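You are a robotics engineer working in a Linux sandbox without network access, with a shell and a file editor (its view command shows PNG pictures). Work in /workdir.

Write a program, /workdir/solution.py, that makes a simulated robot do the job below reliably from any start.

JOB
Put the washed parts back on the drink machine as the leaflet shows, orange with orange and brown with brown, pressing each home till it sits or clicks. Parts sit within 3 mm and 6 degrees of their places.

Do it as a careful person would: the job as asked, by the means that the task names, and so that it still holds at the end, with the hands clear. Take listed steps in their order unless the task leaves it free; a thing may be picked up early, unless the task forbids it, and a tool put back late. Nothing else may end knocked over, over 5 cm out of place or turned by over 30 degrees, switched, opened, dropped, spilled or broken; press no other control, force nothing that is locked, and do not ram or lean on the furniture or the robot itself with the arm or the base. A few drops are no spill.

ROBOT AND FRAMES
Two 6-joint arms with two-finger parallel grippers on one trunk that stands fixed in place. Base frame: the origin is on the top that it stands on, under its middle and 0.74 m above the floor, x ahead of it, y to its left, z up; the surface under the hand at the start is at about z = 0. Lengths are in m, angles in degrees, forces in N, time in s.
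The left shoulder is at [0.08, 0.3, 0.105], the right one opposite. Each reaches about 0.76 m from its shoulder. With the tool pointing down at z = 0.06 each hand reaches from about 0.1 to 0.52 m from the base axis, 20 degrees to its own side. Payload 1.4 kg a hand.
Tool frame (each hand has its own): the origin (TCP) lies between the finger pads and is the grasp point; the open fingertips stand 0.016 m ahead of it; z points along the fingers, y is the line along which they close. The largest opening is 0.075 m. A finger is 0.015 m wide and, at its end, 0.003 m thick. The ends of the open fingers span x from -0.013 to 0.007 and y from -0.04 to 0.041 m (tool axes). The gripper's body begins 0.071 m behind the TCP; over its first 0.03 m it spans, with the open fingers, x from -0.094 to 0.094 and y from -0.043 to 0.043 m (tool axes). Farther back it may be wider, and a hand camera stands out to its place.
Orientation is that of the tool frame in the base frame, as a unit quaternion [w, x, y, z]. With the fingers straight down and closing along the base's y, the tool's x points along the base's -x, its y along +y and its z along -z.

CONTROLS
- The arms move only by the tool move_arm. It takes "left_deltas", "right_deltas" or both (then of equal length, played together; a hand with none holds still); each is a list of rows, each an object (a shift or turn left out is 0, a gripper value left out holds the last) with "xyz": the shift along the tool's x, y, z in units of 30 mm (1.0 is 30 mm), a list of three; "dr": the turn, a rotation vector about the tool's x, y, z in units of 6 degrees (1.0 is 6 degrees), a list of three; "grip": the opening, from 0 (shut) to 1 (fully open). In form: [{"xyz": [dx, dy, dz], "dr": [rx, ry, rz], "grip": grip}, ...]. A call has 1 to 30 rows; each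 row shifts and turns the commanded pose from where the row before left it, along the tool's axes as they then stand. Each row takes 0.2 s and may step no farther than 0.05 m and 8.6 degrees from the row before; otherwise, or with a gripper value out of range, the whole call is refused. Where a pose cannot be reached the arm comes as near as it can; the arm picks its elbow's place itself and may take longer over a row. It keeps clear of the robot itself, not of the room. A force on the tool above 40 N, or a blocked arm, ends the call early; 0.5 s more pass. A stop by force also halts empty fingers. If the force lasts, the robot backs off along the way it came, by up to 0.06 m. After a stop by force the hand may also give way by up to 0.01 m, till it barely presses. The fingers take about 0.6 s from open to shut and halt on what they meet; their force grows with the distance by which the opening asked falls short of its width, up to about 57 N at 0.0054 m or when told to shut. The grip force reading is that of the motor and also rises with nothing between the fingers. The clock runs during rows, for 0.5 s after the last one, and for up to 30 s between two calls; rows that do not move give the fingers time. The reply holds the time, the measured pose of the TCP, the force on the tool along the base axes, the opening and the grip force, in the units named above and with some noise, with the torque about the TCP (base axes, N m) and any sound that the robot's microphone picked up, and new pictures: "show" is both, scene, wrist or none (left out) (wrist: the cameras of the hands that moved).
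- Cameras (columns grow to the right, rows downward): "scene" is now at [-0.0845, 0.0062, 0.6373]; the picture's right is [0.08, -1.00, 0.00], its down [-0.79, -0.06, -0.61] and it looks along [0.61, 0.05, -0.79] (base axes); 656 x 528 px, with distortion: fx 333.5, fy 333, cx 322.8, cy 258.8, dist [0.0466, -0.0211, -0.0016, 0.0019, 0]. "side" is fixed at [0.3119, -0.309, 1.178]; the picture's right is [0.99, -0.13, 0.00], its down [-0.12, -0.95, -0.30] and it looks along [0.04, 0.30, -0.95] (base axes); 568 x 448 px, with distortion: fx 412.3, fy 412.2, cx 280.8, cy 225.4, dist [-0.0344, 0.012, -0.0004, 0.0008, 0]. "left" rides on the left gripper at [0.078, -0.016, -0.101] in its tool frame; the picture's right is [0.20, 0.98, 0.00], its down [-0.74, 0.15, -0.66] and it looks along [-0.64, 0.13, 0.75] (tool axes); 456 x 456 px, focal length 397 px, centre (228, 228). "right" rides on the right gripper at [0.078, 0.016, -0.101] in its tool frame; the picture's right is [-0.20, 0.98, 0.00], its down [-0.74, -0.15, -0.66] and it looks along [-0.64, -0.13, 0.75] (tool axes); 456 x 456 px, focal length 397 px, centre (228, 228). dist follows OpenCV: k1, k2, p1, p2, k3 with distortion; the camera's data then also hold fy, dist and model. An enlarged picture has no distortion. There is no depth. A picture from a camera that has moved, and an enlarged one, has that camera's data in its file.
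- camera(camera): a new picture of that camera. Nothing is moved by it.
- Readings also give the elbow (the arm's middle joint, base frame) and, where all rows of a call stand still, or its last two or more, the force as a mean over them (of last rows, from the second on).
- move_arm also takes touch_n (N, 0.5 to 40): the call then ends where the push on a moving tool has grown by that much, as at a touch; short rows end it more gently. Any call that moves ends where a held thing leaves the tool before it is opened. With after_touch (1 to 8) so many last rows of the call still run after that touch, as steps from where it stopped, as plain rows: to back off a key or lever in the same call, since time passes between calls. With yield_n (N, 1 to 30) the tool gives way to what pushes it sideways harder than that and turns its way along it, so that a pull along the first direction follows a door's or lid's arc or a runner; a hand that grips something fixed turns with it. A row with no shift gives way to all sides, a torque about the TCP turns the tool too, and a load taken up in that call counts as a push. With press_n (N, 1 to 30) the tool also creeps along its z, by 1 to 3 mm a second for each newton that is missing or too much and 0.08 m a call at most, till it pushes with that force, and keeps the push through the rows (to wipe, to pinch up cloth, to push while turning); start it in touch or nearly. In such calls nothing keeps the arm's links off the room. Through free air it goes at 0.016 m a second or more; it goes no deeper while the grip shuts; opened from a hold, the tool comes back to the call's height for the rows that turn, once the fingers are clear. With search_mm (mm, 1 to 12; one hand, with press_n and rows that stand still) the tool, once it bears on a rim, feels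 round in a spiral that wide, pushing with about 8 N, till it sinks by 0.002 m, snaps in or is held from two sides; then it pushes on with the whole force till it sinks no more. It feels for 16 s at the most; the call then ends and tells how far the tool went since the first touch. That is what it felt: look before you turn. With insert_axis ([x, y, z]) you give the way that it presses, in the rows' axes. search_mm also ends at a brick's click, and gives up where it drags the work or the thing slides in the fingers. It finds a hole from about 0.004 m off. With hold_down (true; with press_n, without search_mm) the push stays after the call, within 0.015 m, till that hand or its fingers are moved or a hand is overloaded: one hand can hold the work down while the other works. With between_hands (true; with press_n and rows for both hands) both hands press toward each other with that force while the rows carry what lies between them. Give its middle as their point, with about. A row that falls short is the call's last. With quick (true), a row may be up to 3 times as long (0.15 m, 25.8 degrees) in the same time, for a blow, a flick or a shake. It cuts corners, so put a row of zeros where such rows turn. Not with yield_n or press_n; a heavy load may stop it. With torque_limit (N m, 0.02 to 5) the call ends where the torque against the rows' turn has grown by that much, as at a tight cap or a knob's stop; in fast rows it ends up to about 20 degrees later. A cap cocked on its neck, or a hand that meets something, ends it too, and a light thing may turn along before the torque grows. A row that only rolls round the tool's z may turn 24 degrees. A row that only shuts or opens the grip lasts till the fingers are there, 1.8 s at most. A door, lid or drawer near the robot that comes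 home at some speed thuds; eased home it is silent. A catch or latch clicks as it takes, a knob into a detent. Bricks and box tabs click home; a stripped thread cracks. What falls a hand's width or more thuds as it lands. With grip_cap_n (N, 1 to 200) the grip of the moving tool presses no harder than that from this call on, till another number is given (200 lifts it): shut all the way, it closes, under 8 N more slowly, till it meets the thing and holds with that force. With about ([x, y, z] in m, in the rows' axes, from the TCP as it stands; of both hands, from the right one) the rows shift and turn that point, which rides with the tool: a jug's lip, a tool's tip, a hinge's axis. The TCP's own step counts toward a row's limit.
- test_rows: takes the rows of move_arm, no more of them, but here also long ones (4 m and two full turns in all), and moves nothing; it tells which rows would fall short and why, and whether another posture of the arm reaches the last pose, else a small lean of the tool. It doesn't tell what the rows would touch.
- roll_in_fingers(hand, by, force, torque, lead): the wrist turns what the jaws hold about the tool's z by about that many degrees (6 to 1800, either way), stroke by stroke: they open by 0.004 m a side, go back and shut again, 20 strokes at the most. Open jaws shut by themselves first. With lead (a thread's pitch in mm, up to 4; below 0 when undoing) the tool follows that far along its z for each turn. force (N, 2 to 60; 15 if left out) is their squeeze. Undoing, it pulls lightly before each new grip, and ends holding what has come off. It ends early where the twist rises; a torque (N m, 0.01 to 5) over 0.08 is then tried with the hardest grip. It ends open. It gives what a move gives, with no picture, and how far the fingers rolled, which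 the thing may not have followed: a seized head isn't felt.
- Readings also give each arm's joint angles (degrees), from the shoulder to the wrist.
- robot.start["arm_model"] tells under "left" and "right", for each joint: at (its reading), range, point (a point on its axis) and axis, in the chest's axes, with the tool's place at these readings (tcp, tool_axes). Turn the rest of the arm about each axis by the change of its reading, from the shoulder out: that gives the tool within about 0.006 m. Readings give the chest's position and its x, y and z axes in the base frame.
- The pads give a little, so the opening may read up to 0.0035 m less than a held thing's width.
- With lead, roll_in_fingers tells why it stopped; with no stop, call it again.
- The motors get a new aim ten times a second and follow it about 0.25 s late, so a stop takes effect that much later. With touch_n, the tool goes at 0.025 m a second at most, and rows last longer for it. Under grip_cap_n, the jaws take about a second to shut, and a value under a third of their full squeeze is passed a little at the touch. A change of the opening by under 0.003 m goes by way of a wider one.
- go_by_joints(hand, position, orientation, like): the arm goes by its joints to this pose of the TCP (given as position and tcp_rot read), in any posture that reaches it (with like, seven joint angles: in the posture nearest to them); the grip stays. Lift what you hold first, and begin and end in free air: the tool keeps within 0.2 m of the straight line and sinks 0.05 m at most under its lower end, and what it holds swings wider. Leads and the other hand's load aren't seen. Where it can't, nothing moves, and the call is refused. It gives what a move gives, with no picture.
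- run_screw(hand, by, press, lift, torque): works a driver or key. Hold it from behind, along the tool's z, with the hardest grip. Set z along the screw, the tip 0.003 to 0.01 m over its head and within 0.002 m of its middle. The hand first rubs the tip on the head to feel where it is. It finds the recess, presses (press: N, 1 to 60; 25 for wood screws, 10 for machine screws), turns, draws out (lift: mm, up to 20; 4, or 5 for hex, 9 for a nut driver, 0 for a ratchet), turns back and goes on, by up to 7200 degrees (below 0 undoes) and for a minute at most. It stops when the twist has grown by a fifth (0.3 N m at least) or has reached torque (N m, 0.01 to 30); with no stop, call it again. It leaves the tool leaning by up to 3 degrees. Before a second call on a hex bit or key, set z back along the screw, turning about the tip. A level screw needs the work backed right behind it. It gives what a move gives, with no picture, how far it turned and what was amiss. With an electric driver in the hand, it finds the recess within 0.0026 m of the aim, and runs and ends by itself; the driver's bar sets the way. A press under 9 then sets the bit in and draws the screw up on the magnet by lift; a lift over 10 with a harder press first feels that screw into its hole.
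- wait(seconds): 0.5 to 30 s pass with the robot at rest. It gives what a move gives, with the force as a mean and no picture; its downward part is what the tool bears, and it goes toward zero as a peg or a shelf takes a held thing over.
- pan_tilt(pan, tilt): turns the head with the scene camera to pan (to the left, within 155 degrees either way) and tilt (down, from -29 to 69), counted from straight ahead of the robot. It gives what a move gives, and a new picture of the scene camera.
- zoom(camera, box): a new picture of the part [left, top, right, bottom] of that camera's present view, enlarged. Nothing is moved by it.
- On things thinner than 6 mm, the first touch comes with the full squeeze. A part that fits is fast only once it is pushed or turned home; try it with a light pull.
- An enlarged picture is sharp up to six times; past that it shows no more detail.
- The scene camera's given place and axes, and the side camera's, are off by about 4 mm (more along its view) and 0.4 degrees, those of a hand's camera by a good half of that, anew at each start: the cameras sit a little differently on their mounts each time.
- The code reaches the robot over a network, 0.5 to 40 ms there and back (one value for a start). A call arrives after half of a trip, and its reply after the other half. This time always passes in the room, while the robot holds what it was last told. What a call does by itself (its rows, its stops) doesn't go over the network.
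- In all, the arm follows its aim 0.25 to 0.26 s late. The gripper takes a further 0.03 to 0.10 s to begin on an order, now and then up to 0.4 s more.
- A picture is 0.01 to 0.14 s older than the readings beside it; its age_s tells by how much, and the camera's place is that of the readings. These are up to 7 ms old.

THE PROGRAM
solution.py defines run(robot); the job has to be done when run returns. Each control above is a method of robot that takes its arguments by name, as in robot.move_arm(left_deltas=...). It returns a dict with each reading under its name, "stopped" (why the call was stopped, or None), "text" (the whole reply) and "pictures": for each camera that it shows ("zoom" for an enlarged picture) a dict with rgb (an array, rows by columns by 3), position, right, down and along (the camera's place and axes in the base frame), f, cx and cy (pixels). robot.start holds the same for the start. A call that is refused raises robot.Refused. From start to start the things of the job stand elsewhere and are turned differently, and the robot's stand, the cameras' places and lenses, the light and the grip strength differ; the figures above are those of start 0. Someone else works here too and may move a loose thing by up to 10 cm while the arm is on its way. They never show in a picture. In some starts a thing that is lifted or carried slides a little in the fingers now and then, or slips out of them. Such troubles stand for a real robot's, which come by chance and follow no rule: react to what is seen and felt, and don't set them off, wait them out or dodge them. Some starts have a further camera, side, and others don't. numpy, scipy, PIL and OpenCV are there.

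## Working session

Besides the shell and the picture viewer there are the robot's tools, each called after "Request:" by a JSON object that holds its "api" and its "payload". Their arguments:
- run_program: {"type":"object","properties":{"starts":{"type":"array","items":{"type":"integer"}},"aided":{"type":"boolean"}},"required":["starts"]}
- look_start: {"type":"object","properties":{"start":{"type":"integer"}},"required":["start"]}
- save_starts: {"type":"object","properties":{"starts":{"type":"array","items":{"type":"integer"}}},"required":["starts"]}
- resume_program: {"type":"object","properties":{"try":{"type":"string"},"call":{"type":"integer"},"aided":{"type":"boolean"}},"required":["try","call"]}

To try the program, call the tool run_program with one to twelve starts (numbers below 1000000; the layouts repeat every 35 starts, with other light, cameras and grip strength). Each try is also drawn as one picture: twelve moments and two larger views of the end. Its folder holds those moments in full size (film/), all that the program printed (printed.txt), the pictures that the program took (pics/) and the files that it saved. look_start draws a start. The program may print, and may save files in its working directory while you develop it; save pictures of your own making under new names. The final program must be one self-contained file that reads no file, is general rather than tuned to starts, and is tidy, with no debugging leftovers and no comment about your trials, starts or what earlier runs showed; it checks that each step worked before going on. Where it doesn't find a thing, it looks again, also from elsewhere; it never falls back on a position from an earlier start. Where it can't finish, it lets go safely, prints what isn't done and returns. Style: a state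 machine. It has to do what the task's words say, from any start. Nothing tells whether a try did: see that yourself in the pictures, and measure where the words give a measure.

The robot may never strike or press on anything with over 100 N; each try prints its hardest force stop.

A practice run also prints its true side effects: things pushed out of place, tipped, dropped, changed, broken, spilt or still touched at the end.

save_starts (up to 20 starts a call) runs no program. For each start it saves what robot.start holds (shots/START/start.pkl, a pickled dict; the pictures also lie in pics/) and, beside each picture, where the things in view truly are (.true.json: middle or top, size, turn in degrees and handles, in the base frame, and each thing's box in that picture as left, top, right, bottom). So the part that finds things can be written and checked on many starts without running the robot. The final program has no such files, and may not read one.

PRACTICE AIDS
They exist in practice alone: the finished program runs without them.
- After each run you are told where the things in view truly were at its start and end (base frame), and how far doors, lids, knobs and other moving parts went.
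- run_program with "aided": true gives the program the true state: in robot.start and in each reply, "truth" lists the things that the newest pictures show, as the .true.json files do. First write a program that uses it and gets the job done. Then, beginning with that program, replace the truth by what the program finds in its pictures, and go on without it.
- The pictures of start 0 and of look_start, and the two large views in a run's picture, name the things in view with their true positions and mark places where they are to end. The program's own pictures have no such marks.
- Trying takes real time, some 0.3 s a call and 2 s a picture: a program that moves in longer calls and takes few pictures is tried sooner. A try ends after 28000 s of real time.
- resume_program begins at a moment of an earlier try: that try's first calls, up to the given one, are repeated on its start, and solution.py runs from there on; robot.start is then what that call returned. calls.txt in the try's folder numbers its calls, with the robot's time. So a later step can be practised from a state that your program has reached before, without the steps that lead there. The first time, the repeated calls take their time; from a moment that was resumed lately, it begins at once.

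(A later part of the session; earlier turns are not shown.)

```bash
cd /workdir && cat src/35_parts.py src/40_vision.py src/50_kinematics.py
```

```text
# --------------------------------------------------------------------------
# The parts: where each lies, where it belongs, and how it is held
# --------------------------------------------------------------------------

PAD = shift(-3, 0, 7)
TIPS = np.array([(6, 0, 16), (-8, 0, 16), (-31, 0, -13)]) * MM
WIDEST = 75.0
DOWN, AHEAD = np.array([0.0, 0.0, -1.0]), np.array([1.0, 0.0, 0.0])


def holds(xs, lows, pitches, ys=(0,), yaws=(0,), rolls=(0,)):
    """Poses of the hand on a part: the pads at x and y, the fingertips as low as given, the hand leaning."""
    result = []
    for x, y, low, yaw, pitch, roll in product(xs, ys, lows, yaws, pitches, rolls):
        hand = hand_at(0, 0, 0, yaw, pitch)
        hand[:3, 3] = np.array([x, y, low]) * MM - [*carry(hand, PAD[:3, 3])[:2], carry(hand, TIPS)[:, 2].min()]
        result.append(spin(x=roll) @ hand)
    return np.array(result)


def corners(xs, y):
    return [(x, s * y, 0) for x in xs for s in SIDES]


@dataclass
class Gate:
    """Where a part meets an opening on its way home."""
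    place: np.ndarray           # the part's pose there, from its home
    leads: list                 # the points of it (mm) that have to find the opening
    loose: str = "xy"           # the axes along which it is wiggled to find it


@dataclass
class Kind:
    """What is known of a sort of part (mm, degrees, N)."""
    name: str
    shape: callable
    stand: tuple                # its usual place on the left mat; the right one is a mirror image
    home: tuple                 # its place on the machine, likewise, and its turn there
    width: float                # between the fingers
    grips: np.ndarray           # poses of the hand that hold it
    gates: list
    sides: tuple = SIDES        # the mats that have one
    seat: str = None            # the part that it goes on, if not the machine itself
    turns: int = 1              # in how many turns about the upright it looks the same
    spare: float = 16           # how much wider than it the fingers open
    weight: float = 0.3
    force: float = 15           # that presses it home
    clicks: bool = False
    level: bool = False         # whether it goes in from the front, not from above
    rest: np.ndarray = None     # its pose, from its home, where it is let go
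    shoves: np.ndarray = None   # poses of the shut hand that push it on from there
    play: tuple = (0,)          # how it can lean where it stands
    stands: bool = True         # whether it stands safely on the table by itself

    def __post_init__(self):
        self.way = AHEAD if self.level else DOWN
        self.rest = np.eye(4) if self.rest is None else self.rest
        self.opening = min(self.width + self.spare, WIDEST)
        self.alike = np.array([spin(z=360 * i / self.turns) for i in range(self.turns)])
        self.leans = np.array([spin(x=angle) for angle in self.play])

    def before(self, distance, gate=0):
        """Its pose so far before a gate."""
        return shift(*-distance * self.way) @ self.gates[gate].place


ROUND = 24
NOSE_UP = tilt((-43.6, 0, 0), y=-10)
KINDS = [
    Kind("pan", pan_shape, (140, -8, 8), (-11.2, 0, 8, 0), 2.4,
         holds([-46.3], [4.5], range(0, 41, 10), range(-60, 61, 20), (90, -90)),
         [Gate(shift(-107, 0, 3), corners([47.5], 95), "y")],
         sides=(LEFT,), turns=2, spare=14, force=6, level=True, rest=shift(-45),
         shoves=holds([-57], [3], (40, 45, 50), (-20, 0, 20), range(-45, 46, 15), (-15, 0, 15))),
    Kind("grille", grille_shape, (140, 22, 8), (-11.2, 0, 18.2, 0), 2.8, holds((-33, -20, 0, 20), [7], range(0, 51, 5)),
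         [Gate(shift(3, 0, 7.2) @ NOSE_UP, corners([-43.6], 91), "y")],
         sides=(RIGHT,), seat="pan", turns=2, spare=12, force=4, rest=NOSE_UP),
    Kind("nozzle", nozzle_shape, (-140, 57, 9), (0, 50, 104.2, 0), 26.6, holds([0], [22.5], range(0, 46, 5)),
         [Gate(shift(z=20.6), [(0, 0, 0)])], turns=ROUND, force=20, clicks=True),
    Kind("funnel", funnel_shape, (-140, -10, 9), (0, 50, 129, 0), 53.8, holds([0], [22], range(0, 46, 5)),
         [Gate(shift(z=7), [(0, 0, 0)])], seat="nozzle", turns=ROUND),
    Kind("trap", trap_shape, (-135, -93, 8), (0, 50, 160.5, 0), 53.8, holds([0], [6], range(0, 46, 5)),
         [Gate(shift(z=5), corners(both(16), 16))], seat="funnel", turns=ROUND),
    Kind("canister", canister_shape, (0, 0, 8), (86.3, 50, 172.2, 0), 56, holds([10], (45, 58), range(10, 61, 5)),
         [Gate(shift(z=6.3), corners((-40, 70), 28))], spare=19, weight=2, clicks=True),
    Kind("auger", auger_shape, (0, -73, 23), (77, 50, 195.5, 0), 14.8,
         holds((-20, -5, 10), [-5], range(10, 51, 10), rolls=(-15, 0, 15)), [Gate(shift(-137), [(75, 0, 0)], "yz")],
         seat="canister", spare=14, force=6, clicks=True, level=True, rest=shift(-70),
         shoves=holds([-84], [-5], (50, 60, 70), yaws=(-30, -15, 0, 15, 30))),
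    Kind("chute", chute_shape, (-138, 130, 8), (16.4, 50, 178.9, 0), 40.8, holds((-15, -7), (14, 26), range(-25, 61, 5)),
         [Gate(shift(z=38.3), corners([-5], 19), "y"), Gate(shift(z=9.4), [(14.8, 0, 29)], "x")],
         seat="canister", clicks=True),
    Kind("lid", lid_shape, (5, 97, 8), (101, 50, 247.2, 0), 13, holds((-14, 0), (10, 13), range(0, 56, 5)),
         [Gate(shift(z=5), corners(both(50), 24))], seat="canister", turns=2, clicks=True),
    Kind("panel", panel_shape, (25, -113, 8), (-38.2, 0, 124.6, -90), 5,
         holds((-85, -75, 30, 60, 85), [40], range(0, 61, 10)), [Gate(shift(z=35.4), [(-100, 0, 0), (100, 0, 0)])],
         sides=(RIGHT,), spare=10, weight=0.6, force=6, play=(0, -6, 6), stands=False),
]


class Part(Body):
    def __init__(self, kind, side, mat):
        mirror = np.array([1, side, 1])
        super().__init__(kind.name, kind.shape(side), shift(*kind.stand * mirror), mat)
        self.kind, self.side = kind, side
        self.doubt = spread(2, 2, 0.05, 0.02, 0.02, 3)
        self.taken = None       # its pose in the hand, as last made sure of
        self.home = shift(*kind.home[:3] * mirror) @ spin(z=kind.home[3])
        self.title = f"{NAMES[side]} {kind.name}" if len(kind.sides) > 1 else kind.name
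# --------------------------------------------------------------------------
# Vision: fitting the edges of the shapes to those in the pictures
# --------------------------------------------------------------------------

def camera_pose(picture):
    axes = np.array([picture["right"], picture["down"], picture["along"]], float).T
    return pose(Rotation.from_matrix(axes).as_matrix(), picture["position"])


class View(Frame):
    """A picture freed of distortion, taken by a camera that rides on a frame."""

    def __init__(self, picture, parent):
        super().__init__(None, parent)
        self.focal = np.array([picture["f"], picture.get("fy", picture["f"])], float)
        self.centre = np.array([picture["cx"], picture["cy"]], float)
        self.rgb = np.asarray(picture["rgb"], np.float32)
        self.size = np.array(self.rgb.shape[1::-1])
        if "dist" in picture:
            lens = np.diag([*self.focal, 1.0])
            lens[:2, 2] = self.centre
            maps = cv2.initUndistortRectifyMap(lens, np.asarray(picture["dist"], float), None, lens,
                                               tuple(map(int, self.size)), cv2.CV_32FC1)
            self.rgb = cv2.remap(self.rgb, *maps, cv2.INTER_LINEAR, borderMode=cv2.BORDER_REPLICATE)
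        self.slopes = {}

    def pixels(self, local):
        return local[..., :2] / np.maximum(local[..., 2:], 1e-3) * self.focal + self.centre - 0.5

    def project(self, points):
        return self.pixels(carry(inverse(self.world), points))

    def rays(self, pixels):
        flat = (pixels + 0.5 - self.centre) / self.focal
        return unit(np.c_[flat, np.ones(len(flat))]) @ self.world[:3, :3].T

    def shows(self, pixels, border=3):
        return ((pixels >= border) & (pixels <= self.size - 1 - border)).all(-1)

    def within(self, bodies):
        """Those of some bodies that may be in the picture."""
        local = carry_each(inverse(self.world) @ np.array([body.world for body in bodies]),
                           np.array([body.shape.bounds for body in bodies]))
        scaled = local[..., :2] * self.focal + local[..., 2:] * self.centre
        beyond = np.dstack([scaled < 0, scaled > local[..., 2:] * self.size]).all(1).any(1)
        return [body for body, out in zip(bodies, beyond) if not out]

    def slope(self, blur):
        """Colour gradients across and down the picture, relative to the brightness there."""
        if blur not in self.slopes:
            smooth = cv2.GaussianBlur(self.rgb, (0, 0), blur)
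            level = cv2.GaussianBlur(self.rgb.mean(2), (0, 0), 2 * blur + 3)[..., None] + 25
            parts = [cv2.Sobel(smooth, cv2.CV_32F, dx, 1 - dx) for dx in (1, 0)]
            self.slopes[blur] = np.dstack(parts) * np.float32(np.hypot(blur, 1.0) * 2.5 / 8) / level
        return self.slopes[blur]


def enlarged(robot, camera, whole, point, factor):
    """A sharper picture of the surroundings of a point, out of a camera's whole view."""
    half = whole.size / np.clip(factor, 1.01, 6) / 2
    middle = np.clip(whole.project(point), half, whole.size - half)
    reply = robot.zoom(camera=camera, box=[float(v) for v in (*middle - half, *middle + half)])
    return View(reply["pictures"]["zoom"], whole.parent)


class Edges:
    """Points on the edges of a body that a view should show, and the colour step at each."""

    def __init__(self, view, body, scene, gap=5.0):
        self.view, self.body = view, body
        to_view = inverse(view.world) @ body.world
        points, ways = body.shape.edges(inverse(to_view)[:3, 3])
        local = carry(to_view, points)
        pixels = view.pixels(local)
        step = view.pixels(carry(to_view, points + ways * EDGE_STEP)) - pixels
        length = np.minimum(np.linalg.norm(step, axis=1), gap)
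        due = np.diff(np.floor(np.cumsum(length) / gap), prepend=0) > 0
        index = np.flatnonzero(due & view.shows(pixels) & (local[:, 2] > 0.03))
        across = unit(step[index])[:, ::-1] * [1, -1]
        eye = view.world[:3, 3]
        sides = np.vstack([pixels[index] + across * offset for offset in (0, -0.9, 0.9)])
        depth, normal, colour = (a.reshape(3, len(index), *a.shape[1:])
                                 for a in trace(scene, eye, view.rays(sides)))
        distance = np.linalg.norm(local[index], axis=1)
        clear = (depth[0] > distance - 0.7 * MM) & (depth[1:].min(0) > distance - 6 * MM)
        real = ((abs(depth[1] - depth[2]) > 3 * MM) | ((normal[1] * normal[2]).sum(1) < 0.85)
                | (colour[1] != colour[2]).any(1))
        tone = colour * (0.62 + 0.38 * np.clip(normal[..., 2:], -0.3, 1))
        rise = (tone[2] - tone[1]) / ((tone[2] + tone[1]).mean(1, keepdims=True) / 2 + 25)
        known = (colour[1:, :, 0] >= 0).all(0)
        signed = known & (np.linalg.norm(rise, axis=1) > 0.3)
        keep = clear & real
        self.index = index[keep]
        self.points, self.across, self.signed = points[self.index], across[keep], signed[keep]
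        tint = unit(np.where(signed[:, None], rise, 1.0))[keep]
        along = self.across[:, ::-1] * [-1, 1]
        self.probes = np.stack([(way[:, :, None] * tint[:, None]).reshape(-1, 6)
                                for way in (self.across, along)], -1).astype(np.float32)
        self.metres = distance[keep] / view.focal[0]

    def __len__(self):
        return len(self.points)

    def local(self):
        return carry(inverse(self.view.world) @ self.body.world, self.points)

    def contrast(self, slopes):
        """How well gradients (points by trials by 6) agree with the expected edges."""
        both = slopes @ self.probes
        rise = both[..., 0]
        rise = np.maximum(rise, -rise * np.where(self.signed, 0.2, 1.0).astype(np.float32)[:, None])
        return np.maximum(rise - 0.7 * abs(both[..., 1]), 0)

    def match(self, reach):
        """The likeliest edge within reach of each point: its pixel and its strength."""
        blur = 1.0 if reach < 6 else 1.6
        offsets = np.arange(-np.ceil(reach) - 1, np.ceil(reach) + 1.1, 0.5 if reach < 6 else 1.0)
        pixels = self.view.pixels(self.local())
        grid = (pixels[:, None] + offsets[:, None] * self.across[:, None]).astype(np.float32)
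        rise = self.contrast(cv2.remap(self.view.slope(blur), grid, None, cv2.INTER_LINEAR))
        before, middle, after = rise[:, :-2], rise[:, 1:-1], rise[:, 2:]
        merit = strength(middle) * ((middle >= before) & (middle > after))
        best = (merit * np.exp(-(offsets[1:-1] / reach) ** 2 * 1.5)).argmax(1)
        rows = np.arange(len(self))
        before, middle, after = before[rows, best], middle[rows, best], after[rows, best]
        fine = np.clip((before - after) / (2 * np.minimum(before + after - 2 * middle, -1e-6)), -0.5, 0.5)
        offset = offsets[1:-1][best] + fine * (offsets[1] - offsets[0])
        return pixels + offset[:, None] * self.across, merit[rows, best]

    def misses(self, targets):
        return ((targets - self.view.pixels(self.local())) * self.across).sum(1)

    def jacobian(self, frame):
        """How each point moves across its edge as a frame moves along its own axes."""
        sign = self.body.rides_on(frame) - self.view.rides_on(frame)
        if not sign:
            return np.zeros((len(self), 6))
        local = self.local()
        scaled = self.across * self.view.focal / local[:, 2:]
        push = np.c_[scaled, -(scaled * local[:, :2]).sum(1) / local[:, 2]]
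        to_frame = inverse(frame.world) @ self.view.world
        push = push @ to_frame[:3, :3].T
        return sign * np.c_[push, np.cross(carry(to_frame, local), push)]

    def agreement(self):
        """Per point, from 0 to 1: is there an edge just where it is expected?"""
        targets, merit = self.match(2.5)
        return merit * np.exp(-0.5 * (self.misses(targets) / np.hypot(0.9, 0.4 * MM / self.metres)) ** 2)


def strength(rise):
    return rise * rise / (rise * rise + 0.01)


def edge_sets(views, bodies, scene, gap=5.0):
    sets = []
    for view in views:
        shown = view.within(scene)
        sets += [Edges(view, body, shown, gap) for body in bodies if body in shown]
    return [edges for edges in sets if len(edges) > 2]


def agreement(sets):
    return float(np.concatenate([edges.agreement() for edges in sets]).mean()) if sets else 0.0


def refine(sets, priors, reaches):
    """Move the frames in priors {frame: (expected pose, covariance)} till the edges lie on the pictures' own.

    Returns the covariance that remains for each frame."""
    frames = list(priors)
    stiffness = np.linalg.inv(block_diag(*(priors[frame][1] for frame in frames)))
    for reach in reaches:
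        matches = [edges.match(reach) for edges in sets]
        for _ in range(2):
            normal = stiffness.copy()
            pull = stiffness @ np.concatenate([difference(frame.local, priors[frame][0]) for frame in frames])
            for edges, (targets, merit) in zip(sets, matches):
                miss = edges.misses(targets)
                noise = np.hypot(0.6, 0.25 * MM / edges.metres)
                weight = merit / (1 + (miss / np.maximum(noise, reach / 3)) ** 2) ** 2 / noise ** 2 / 3
                jacobian = np.hstack([edges.jacobian(frame) for frame in frames])
                normal += jacobian.T @ (jacobian * weight[:, None])
                pull += jacobian.T @ (weight * miss)
            for frame, step in zip(frames, np.linalg.solve(normal, pull).reshape(-1, 6)):
                frame.local = frame.local @ motion(step)
    left = np.linalg.inv(normal)
    return {frame: left[6 * i:6 * i + 6, 6 * i:6 * i + 6] for i, frame in enumerate(frames)}


def lattice(x=None, y=None, z=None, roll=None, pitch=None, yaw=None):
    """All motions on a grid: a (limit, step) for each shift (mm) and turn (degrees) that varies."""
    axes = [np.arange(-int(r[0] / r[1]), int(r[0] / r[1]) + 1) * r[1] if r else [0.0]
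            for r in (x, y, z, roll, pitch, yaw)]
    twists = np.stack(np.meshgrid(*axes, indexing="ij"), -1)
    moves = np.tile(np.eye(4), (*twists.shape[:-1], 1, 1))
    turned = Rotation.from_rotvec(twists[..., 3:].reshape(-1, 3) * DEG).as_matrix()
    moves[..., :3, :3] = turned.reshape(*twists.shape[:-1], 3, 3)
    moves[..., :3, 3] = twists[..., :3] * MM
    return moves


def sweep(sets, frame, grid, blur):
    """The motions of a frame, out of a grid, that meet more edges than their neighbours; the best first."""
    trials = grid.reshape(-1, 4, 4)
    total = np.zeros(len(trials))
    for edges in sets:
        view = edges.view
        if edges.body.rides_on(frame) == view.rides_on(frame):
            continue
        moves = trials if edges.body.rides_on(frame) else np.linalg.inv(trials)
        moves = (inverse(view.world) @ frame.world @ moves @ inverse(frame.world) @ edges.body.world)
        points = np.c_[edges.points, np.ones(len(edges))].astype(np.float32)
        slopes = view.slope(blur).reshape(-1, 6)
        for first in range(0, len(trials), 1000):
            some = moves[first:first + 1000, :3].astype(np.float32)
            pixels = view.pixels((points @ some.reshape(-1, 4).T).reshape(len(edges), -1, 3))
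            cells = np.clip(pixels + 0.5, 0, view.size - 1).astype(np.int32)
            merit = strength(edges.contrast(slopes[cells[..., 1] * view.size[0] + cells[..., 0]]) / 2)
            total[first:first + 1000] += np.where(view.shows(pixels, 0), merit, 0.15).sum(0)
    peaks = np.flatnonzero(total == maximum_filter(total.reshape(grid.shape[:-2]), 3).ravel())
    return trials[peaks[np.argsort(-total[peaks])]]


def settle_on(views, bodies, scene, priors, frame, moves, gap=7.0):
    """Refine from each of some motions of a frame, and keep the outcome that agrees best."""
    before = {each: each.local for each in priors}
    outcomes = []
    for move in moves:
        for each in priors:
            each.local = before[each] @ move if each is frame else before[each]
        sets = edge_sets(views, bodies, scene, gap)
        refine(sets, priors, (9, 7, 5, 3))
        outcomes.append((agreement(sets), {each: each.local for each in priors}))
    score, best = max(outcomes, key=lambda outcome: outcome[0])
    for each in priors:
        each.local = best[each]
    return score
# --------------------------------------------------------------------------
# Kinematics of an arm, and the room that it takes
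# --------------------------------------------------------------------------

UPPER_ARM, FOREARM, FOREARM_DROP, WRIST = 264.0, 245.0, 60.0, 74.1
TOOL = shift(44.0, 0, 166.3)
JOINTS = [0, 1, 3, 4, 5, 6]


def turns(axis, angles):
    """Poses that turn about one axis (0, 1 or 2) by each of the angles."""
    result = np.tile(np.eye(4), (*np.shape(angles), 1, 1))
    i, j = (axis + 1) % 3, (axis + 2) % 3
    result[..., i, i] = result[..., j, j] = np.cos(angles)
    result[..., j, i], result[..., i, j] = np.sin(angles), -np.sin(angles)
    return result


class Chain:
    """Joint angles (rad) to poses and back, for one set or many at a time."""

    def __init__(self, start, name, side):
        model = start["arm_model"][name]
        points = np.array(model["point"]) + start["chest position"]
        self.side = side
        self.base = pose(None, [*points[0, :2], points[1, 2]])
        self.shoulder = np.linalg.norm(points[1, :2] - points[0, :2])
        self.limits = np.array(model["range"])[JOINTS].T * DEG

    def links(self, q):
        """The frames just past each joint, and the tool's."""
        q = np.moveaxis(q, -1, 0)
        frames = [self.base @ turns(2, -self.side * q[0])]
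        for offset, axis, angle in ((shift(self.shoulder / MM), 1, q[1]), (shift(z=UPPER_ARM), 1, q[2]),
                                    (shift(-FOREARM_DROP, 0, FOREARM), 1, q[3]),
                                    (shift(z=WRIST), 0, self.side * (np.pi / 2 - q[4])),
                                    (np.eye(4), 2, -self.side * q[5])):
            frames.append(frames[-1] @ offset @ turns(axis, angle))
        return frames + [frames[-1] @ TOOL]

    def tool(self, q):
        return self.links(q)[-1]

    def jacobian(self, q):
        """The tool's motion, in its own axes, for each joint's."""
        tool = self.tool(q)
        return np.array([difference(tool, other) for other in self.tool(q + 1e-5 * np.eye(6))]).T / 1e-5

    def joints(self, tool):
        """The angles for a pose of the tool; not a number where it is too far."""
        wrist = inverse(self.base) @ tool @ inverse(TOOL)
        azimuth = np.arctan2(wrist[..., 1, 3], wrist[..., 0, 3])
        wrist = turns(2, -azimuth) @ wrist
        pitch = np.arctan2(wrist[..., 0, 2], wrist[..., 2, 2]) % (2 * np.pi)
        out = (wrist[..., 0, 3] - self.shoulder) / MM - WRIST * np.sin(pitch)
        up = wrist[..., 2, 3] / MM - WRIST * np.cos(pitch)
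        lower = np.hypot(FOREARM, FOREARM_DROP)
        with np.errstate(invalid="ignore"):
            bend = np.arccos((out ** 2 + up ** 2 - UPPER_ARM ** 2 - lower ** 2) / (2 * UPPER_ARM * lower))
        shoulder = np.arctan2(out, up) - np.arctan2(lower * np.sin(bend), UPPER_ARM + lower * np.cos(bend))
        elbow = bend + np.arctan2(FOREARM_DROP, FOREARM)
        return np.stack([-self.side * azimuth, shoulder, elbow, pitch - shoulder - elbow,
                         np.pi / 2 + self.side * np.arcsin(np.clip(wrist[..., 1, 2], -1, 1)),
                         -self.side * np.arctan2(wrist[..., 1, 0], wrist[..., 1, 1])], -1)

    def leeway(self, q):
        """Degrees left before a joint's end, the stretched elbow or the wrist's dead point."""
        low, high = self.limits + np.array([[0, 0, 30, 0, 15, 0], [0, 0, -15, 0, -15, 0]]) * DEG
        return np.nan_to_num(np.minimum(q - low, high - q).min(-1) / DEG, nan=-90.0)


def beads(a, b, count):
    """Spheres (x, y, z, radius) in a row, from mm to m."""
    return np.linspace(a, b, count) * MM


def finger_beads(s, opening):
    rows = []
    for x, y, count in (((-12, -31, -68), (0, 0.3, 2.7), 5), ((-12, -31, -68), (3, 7, 25), 6),
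                        ((6, 6, 7), (0, 0.3, 2.7), 5), ((6, 6, 7), (3, 7, 25), 6), ((-3, -12, -30), (3, 7, 25), 4)):
        path = np.c_[x, y, (16, -13, -57), np.zeros(3)]
        rows += [beads(path[0], path[1], count), beads(path[1], path[2], count + 1)[1:]]
    rows += [beads((-82, y, -65, 7), (1, y, -65, 7), 7) for y in (6, 19)]
    return (np.vstack(rows) + [0, opening / 2, 0, 0]) * [1, s, 1, 1]


def hand_beads(mount, opening):
    camera = (*carry(mount, [0, 0, -11 * MM]) / MM, 19)
    palm = [(-82, -32), (-82, 32), (-4, 32), (-4, -32)]
    return np.vstack([*(finger_beads(s, opening) for s in SIDES),
                      *(beads((*a, -84, 13), (*b, -84, 13), 6)[1:] for a, b in zip(palm, palm[1:] + palm[:1])),
                      beads((-44, 0, -110, 30), (-44, 0, -180, 30), 4), beads((-80, 0, -108, 20), camera, 2),
                      beads((-15, 0, -128, 7), (*camera[:3], 7), 9)])


LINK_BEADS = {1: beads((0, 0, 0, 45), (0, 0, UPPER_ARM, 42), 8),
              2: np.vstack([beads((-45, 0, 40, 42), (-FOREARM_DROP, 0, FOREARM, 40), 7)]),
              3: np.vstack([beads((-55, 0, 0, 40), (-55, 0, WRIST, 42), 3)])}


def place_beads(frames, spheres):
    centres = carry_each(frames, spheres[:, :3])
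    return np.concatenate([centres, np.broadcast_to(spheres[:, 3:], (*centres.shape[:-1], 1))], -1)


def clearance(spheres, bodies, enough=36 * MM):
    """The least gap (m) between each set of spheres and the bodies, up to what is enough."""
    flat = spheres.reshape(-1, 4)
    gaps = np.full(len(flat), enough)
    reach = flat[:, 3:] + enough
    low, high = (flat[:, :3] - reach).min(0, initial=FAR), (flat[:, :3] + reach).max(0, initial=-FAR)
    for body in bodies:
        place, shape = body.world, body.shape
        if (abs(carry(place, shape.middle) - (low + high) / 2)
                > (abs(place[:3, :3]) @ (shape.high - shape.low) + high - low) / 2).any():
            continue
        local = carry(inverse(place), flat[:, :3])
        near = np.flatnonzero(np.maximum(shape.low - local, local - shape.high).max(1) - flat[:, 3] < gaps)
        if len(near):
            gaps[near] = np.minimum(gaps[near], shape.distance(local[near]) - flat[near, 3])
    return gaps.reshape(spheres.shape[:-1]).min(-1)
```

```bash
cd /workdir && cat src/60_arm.py src/70_planning.py
```

```text
# --------------------------------------------------------------------------
# An arm: where it truly is, and how to bring it to a pose despite its friction
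# --------------------------------------------------------------------------

FRICTION = np.array([0.65, 0.6, 0.8, 0.9, 1.0, 0.7]) * DEG
STIFFNESS = np.array([80.0, 80.0, 80.0, 10.0, 10.0, 10.0])


class Trouble(Exception):
    """A step did not work."""


class Offsets:
    """How far the true joint angles lie from the readings: a Gaussian process fed by the hand's pictures."""

    MEMORY = 50

    def __init__(self):
        self.places, self.values, self.noises = np.zeros((0, 6)), np.zeros((0, 6)), np.zeros((0, 6, 6))
        self.inverse, self.weights = np.zeros((0, 0)), np.zeros((0, 6))

    def kernel(self, q, ages):
        far = ((q[..., None, :] - self.places) ** 2).sum(-1) / DEG ** 2 / 2
        apart = abs(ages - np.arange(len(self.places), 0, -1))
        return (9 + np.exp(-far / 50 ** 2) + 0.06 * np.exp(-far / 12 ** 2 - apart / 5)) * DEG ** 2

    def learn(self, q, value, noise):
        self.places, self.values, self.noises = (
            np.concatenate([old, [new]])[-self.MEMORY:]
            for old, new in ((self.places, q), (self.values, value), (self.noises, noise)))
        self.solve()

    def solve(self):
        among = self.kernel(self.places, np.arange(len(self.places), 0, -1)[:, None])
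        self.inverse = np.linalg.inv(np.kron(among, np.eye(6)) + block_diag(*self.noises))
        self.weights = (self.inverse @ self.values.ravel()).reshape(-1, 6)

    def at(self, q):
        return self.kernel(q, 1) @ self.weights

    def doubt(self, q):
        tie = np.kron(self.kernel(q, 0), np.eye(6))
        return 10.06 * DEG ** 2 * np.eye(6) - tie @ self.inverse @ tie.T


class Arm:
    def __init__(self, robot, side):
        self.robot, self.side, self.name = robot, side, NAMES[side]
        self.chain = Chain(robot.start, self.name, side)
        self.offsets = Offsets()
        self.hand = Body("hand", None)
        self.eye = Frame(None, self.hand)
        self.fingers = [Body("finger", finger_shape(s), parent=self.hand) for s in SIDES]
        self.limbs = {link: Body("arm", Shape(post(45, spheres[[0, -1], 2] / MM + [-40, 40], (spheres[-1, 0] / MM, 0, 0))))
                      for link, spheres in LINK_BEADS.items()}
        self.held, self.view, self.trim, self.clicked = None, None, np.zeros(6), False
        self.note(robot.start)
        self.command, self.adrift = self.chain.tool(self.read), True
        self.eye.local = inverse(self.command) @ camera_pose(robot.start["pictures"][self.name])
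        self.hand.shape = hand_shape(self.eye.local)

    @property
    def bodies(self):
        return [self.hand, *self.fingers, *self.limbs.values()]

    def ghost(self, q):
        """The arm's bodies as they would stand at other angles."""
        frames = self.chain.links(q)
        return [Body("hand", self.hand.shape, frames[-1]),
                *(Body("finger", finger.shape, frames[-1] @ finger.local) for finger in self.fingers),
                *(Body("arm", limb.shape, frames[link]) for link, limb in self.limbs.items())]

    def note(self, reply):
        """Take in new readings; the position is read more finely than the angles."""
        self.reply = reply
        q = np.array(reply[self.name + "_joint angles"])[JOINTS] * DEG
        rest = carry(inverse(self.chain.tool(q)), reply[self.name + "_position"])
        self.read = q + np.linalg.pinv(self.chain.jacobian(q)[:3]) @ rest
        self.width = reply[self.name + "_width"] / MM
        for s, finger in zip(SIDES, self.fingers):
            finger.local = shift(y=s * self.width / 2)
        self.reckon()

    def reckon(self):
        self.q = self.read + self.offsets.at(self.read)
        frames = self.chain.links(self.q)
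        self.hand.local = frames[-1]
        for link, limb in self.limbs.items():
            limb.local = frames[link]

    def doubt(self):
        jacobian = self.chain.jacobian(self.q)
        return jacobian @ self.offsets.doubt(self.read) @ jacobian.T

    def learn(self, covariance):
        """The hand has been put where a picture shows it."""
        back = np.linalg.inv(self.chain.jacobian(self.q))
        noise = back @ (covariance + spread(0.15, 0.15, 0.15, 0.05, 0.05, 0.05)) @ back.T
        self.offsets.learn(self.read, self.chain.joints(self.hand.local) - self.read, noise)
        self.reckon()

    def reading(self, q):
        """What the joints read when they truly stand at q."""
        return q - self.offsets.at(q - self.offsets.at(q))

    def line(self, goal, start=None):
        """True joint angles along the straight way of the hand to a pose."""
        start = self.hand.world if start is None else start
        return self.chain.joints(np.array([blend(start, goal, share) for share in np.linspace(0, 1, 9)]))

    def paced(self, path, pace):
        """Readings along a path of true angles, a row apart, each led by the friction that it meets."""
        if np.isnan(path).any():
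            raise Trouble("the pose is out of reach")
        fine = np.vstack([np.linspace(a, b, int(abs(b - a).max() / DEG) + 2)[1:] for a, b in zip(path, path[1:])])
        fine = self.reading(np.vstack([path[:1], fine]))
        tools = self.chain.tool(fine)
        steps = np.array([difference(a, b) for a, b in zip(tools, tools[1:])])
        cost = np.maximum(np.linalg.norm(steps[:, :3], axis=1) / MM, np.linalg.norm(steps[:, 3:], axis=1) / DEG * 5)
        spent = np.r_[0, np.cumsum(cost + 1e-9)]
        marks = np.linspace(0, spent[-1], int(spent[-1] / pace) + 2)
        rows = np.array([np.interp(marks, spent, joint) for joint in fine.T]).T
        ahead = rows[np.minimum(np.arange(1, len(rows)) + 1, len(rows) - 1)] - rows[np.maximum(np.arange(len(rows) - 1) - 2, 0)]
        return list(rows[1:] + FRICTION * np.tanh(ahead / (0.2 * DEG)))

    def send(self, readings, opening=None):
        """Command a row for each set of readings."""
        rows, readings = [], np.array(readings)
        if self.held is not None:
            weight, middle = -self.held.kind.weight * DOWN, carry(self.held.local, self.held.shape.middle)
            readings = readings + [self.yielding(q, weight, middle) for q in readings]
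        for tool in self.chain.tool(readings):
            step = difference(self.command, tool)
            count = int(max(np.linalg.norm(step[:3]) / (48 * MM), np.linalg.norm(step[3:]) / (8.4 * DEG))) + 1
            for left in range(count, 0, -1):
                step = difference(self.command, tool) / left
                self.command = self.command @ motion(step)
                rows.append({"xyz": (step[:3] / (30 * MM)).tolist(), "dr": (step[3:] / (6 * DEG)).tolist()})
        if opening is not None:
            rows[0]["grip"] = min(opening / WIDEST, 1.0)
        for first in range(0, len(rows), 30):
            self.call(rows[first:first + 30])

    def call(self, rows):
        reply = self.robot.move_arm(**{self.name + "_deltas": rows})
        self.note(reply)
        self.clicked |= any(sound in str(reply.get("heard")) for sound in ("snap", "pop", "click"))
        if reply["stopped"] or "out of reach" in reply["text"]:
            self.command, self.adrift = self.chain.tool(self.read), True
            raise Trouble(reply["stopped"] or "the pose is out of reach")

    def anchor(self):
        """Rows add to a command that a stop leaves unknown; a move by joints sets it outright."""
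        tool = self.chain.tool(self.read)
        x, y, z, w = Rotation.from_matrix(tool[:3, :3]).as_quat().tolist()
        self.note(self.robot.go_by_joints(hand=self.name, position=tool[:3, 3].tolist(), orientation=[w, x, y, z],
                                          like=self.reply[self.name + "_joint angles"]))
        self.command, self.adrift = tool, False

    def travel(self, path, pace=30, opening=None):
        if self.adrift:
            self.anchor()
        self.trim = self.trim * np.exp(-np.linalg.norm(path[-1] - self.q) / 0.5)
        rows = self.paced(path, pace)
        self.send(np.array([*rows, rows[-1], rows[-1], self.reading(path[-1])]) + self.trim, opening)

    def glide(self, goal, pace=12):
        self.travel(self.line(goal), pace)

    def approach(self, goal, way, points, within=0.8):
        """Come to a pose along a way, over and over, till points of the hand lie on their lines within so many mm."""
        q, back = self.reading(self.chain.joints(np.array([goal, pose(None, -6 * MM * way) @ goal])))
        side = np.where(q >= back, 1, -1)
        lead, back = 1.2 * FRICTION * side, back - 0.4 * DEG * side
        for gain in (0.9, 0.7, 0.5, 0.5):
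            self.send(np.array([*[back - lead] * 3, (back + q) / 2 + lead, *[q + lead] * 3, q]) + self.trim)
            self.trim = np.clip(self.trim + gain * (q - self.read), -1.5 * DEG, 1.5 * DEG)
            miss = (carry(self.hand.world, points) - carry(goal, points)) / MM
            if np.linalg.norm(np.cross(miss, way), axis=1).max() < within and abs(miss @ way).max() < 3 * within:
                return

    def yielding(self, q, force, point):
        """How far the command has to lead the joints for a force (N, world axes) at a point of the hand."""
        force = self.chain.tool(q)[:3, :3].T @ force
        return self.chain.jacobian(q).T @ np.r_[force, np.cross(point, force)] / STIFFNESS

    def feel(self, goal, across, point, force=3):
        """Go straight to a pose just past a touch, and wiggle there along one or two axes."""
        path = self.line(goal)
        rows, q = self.paced(path, 4), self.reading(path[-1])
        for i in range(1, 24):
            swing = np.array([np.sin(i * np.pi / 4), np.cos(i * np.pi / 4)])[:len(across)] @ across
            rows.append(rows[-i] + self.yielding(q, force * min(i / 8, (23 - i) / 8, 1) * swing, point))
        self.send(np.array([*rows, q]) + self.trim)

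    def push(self, goal, way, point, force, pace=4):
        """Go straight to a pose, bear on it with a force along a way, and ease off."""
        path = self.line(goal)
        rows, q = self.paced(path, pace), self.reading(path[-1])
        rows += [q + self.yielding(q, force * share * way, point) for share in (0.2, 0.4, 0.6, 0.8, 1, 1, 1, 0.5)]
        self.send(np.array([*rows, q]) + self.trim)
        self.send([self.read + self.trim] * 2)

    def grip(self, opening):
        self.call([{"grip": min(opening / WIDEST, 1.0)}, {}])

    def picture(self):
        self.view = View(self.robot.camera(camera=self.name)["pictures"][self.name], self.eye)
        return self.view


# --------------------------------------------------------------------------
# Planning: postures and ways that keep clear of things
# --------------------------------------------------------------------------

LEVERS = np.array([0.4, 0.4, 0.35, 0.25, 0.2, 0.12])
MARGINS = ((24, 0.15), (18, 0.1), (13, 0.05), (9, 0.02), (7, 0.0))


def outline_beads(shape, count=60):
    """Points that outline a shape, as spheres of no size."""
    points = np.vstack([line[0] for line in shape.lines] + [piece.core() for piece in shape.turned])
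    chosen, far = [], np.full(len(points), FAR)
    for _ in range(count):
        chosen.append(points[far.argmax()])
        far = np.minimum(far, np.linalg.norm(points - chosen[-1], axis=1))
    return np.c_[chosen, np.zeros(count)]


class Room:
    """The gaps between an arm, with its fingers so far open and perhaps a load, and some bodies."""

    def __init__(self, arm, bodies, opening, load=None):
        self.arm, self.bodies = arm, bodies
        self.hand = hand_beads(arm.eye.local, opening * MM)
        self.bulk = self.hand[self.hand[:, 3] > 10 * MM]
        if load is not None:
            spheres = place_beads(load.local, outline_beads(load.shape))
            self.hand, self.bulk = np.vstack([self.hand, spheres]), np.vstack([self.bulk, spheres])

    def leeway(self, q):
        return self.arm.chain.leeway(self.arm.reading(q))

    def gaps(self, q):
        frames = self.arm.chain.links(q)
        spheres = [place_beads(frames[-1], self.hand)] + [place_beads(frames[i], LINK_BEADS[i]) for i in (2, 3)]
        own = carry_each(np.linalg.inv(frames[1]) @ frames[-1], self.bulk[:, :3])
        own[..., 2] -= np.clip(own[..., 2], 0, UPPER_ARM * MM)
        own = (np.linalg.norm(own, axis=-1) - self.bulk[:, 3] - 45 * MM).min(-1)
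        return np.minimum(clearance(np.concatenate(spheres, -2), self.bodies), own)

    def strain(self, poses):
        """How near each pose of the hand comes to a joint's end or to touching; infinite where it gets there."""
        q = self.arm.chain.joints(poses)
        leeway, strain = self.leeway(q), np.full(q.shape[:-1], np.inf)
        able = leeway > 2
        if able.any():
            gaps = self.gaps(q[able]) / MM
            strain[able] = np.where(gaps > 1, 6 / (leeway[able] - 1) + 4 / np.maximum(gaps - 0.5, 0.5), np.inf)
        return strain

    def route(self, goal):
        """A path of joint angles to a posture, clear by a margin that shrinks toward tight ends."""
        if not np.isfinite(goal).all():
            raise Trouble("the pose is out of reach")
        chain, ends = self.arm.chain, np.array([self.arm.q, goal])
        slack, leeway = self.gaps(ends) - 1.5 * MM, min(self.leeway(ends).min() - 1, 4)

        def fits(q):
            near = np.linalg.norm((q[:, None] - ends) * LEVERS, axis=-1)
            wanted = np.minimum((slack + growth * near).min(1), margin * MM)
            return (self.gaps(q) > wanted) & (self.leeway(q) > leeway)

        def passable(a, b):
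            return fits(np.linspace(a, b, int(np.linalg.norm((a - b) * LEVERS) / (9 * MM)) + 3)[1:-1]).all()

        random, nodes = np.random.default_rng(0), np.zeros((0, 6))
        exits = [shift(*np.multiply(way, far)) @ tool for tool in chain.tool(ends) for far in (20, 45, 80, 130, 190)
                 for way in ((0, 0, 1), (-0.5, 0, 0.9), (-1, 0, 0.2), (0, 0.7, 0.7), (0, -0.7, 0.7))]
        for margin, growth in MARGINS:
            if passable(*ends):
                return ends
            fresh = chain.joints(np.vstack([exits, scattered(chain, ends, 700, random)]))
            fresh = fresh[self.leeway(fresh) > leeway]
            nodes = np.vstack([ends, np.unique(np.vstack([nodes[2:], fresh[fits(fresh)][:220]]), axis=0)])
            path = shortest(nodes, passable)
            if path is not None:
                return path
        raise Trouble("no free way was found")


def scattered(chain, ends, count, random):
    """Poses of the hand between two postures, moved some way and mostly up."""
    share = np.clip(random.uniform(-0.3, 1.3, (count, 1)), 0, 1)
    reach = random.uniform(0.015, 0.15, (count, 1))
    steps = (random.normal(size=(count, 6)) * [0.7, 0.7, 0.7, 1.5, 2, 2] + [-0.3, 0, 0.7, 0, -1, 0]) * reach
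    tools = chain.tool(ends[0] + share * (ends[1] - ends[0]))
    tools[:, :3, :3] = Rotation.from_rotvec(steps[:, 3:]).as_matrix() @ tools[:, :3, :3]
    tools[:, :3, 3] += steps[:, :3]
    return tools


def shortest(nodes, passable):
    """A way from the first posture to the second by short steps between the others, with corners cut; or None."""
    lengths = np.linalg.norm((nodes[:, None] - nodes) * LEVERS, axis=-1)
    near = lengths.argsort(1).argsort(1) <= np.where(np.arange(len(nodes)) < 2, 25, 10)[:, None]
    lengths, free = np.where(near | near.T, lengths + 5 * lengths ** 2, 0), set()
    for _ in range(200):
        before = dijkstra(lengths, True, 1, return_predecessors=True)[1]
        if before[0] < 0:
            return None
        way = [0]
        while way[-1] != 1:
            way.append(before[way[-1]])
        for i, j in set(zip(way, way[1:])) - free:
            if passable(nodes[i], nodes[j]):
                free.add((i, j))
            else:
                lengths[i, j] = lengths[j, i] = 0
        if free >= set(zip(way, way[1:])):
            path, kept = nodes[way], [0]
            while kept[-1] < len(path) - 1:
                later = range(len(path) - 1, kept[-1] + 1, -1)
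                kept.append(next((i for i in later if passable(path[kept[-1]], path[i])), kept[-1] + 1))
            return path[kept]
    return None
```

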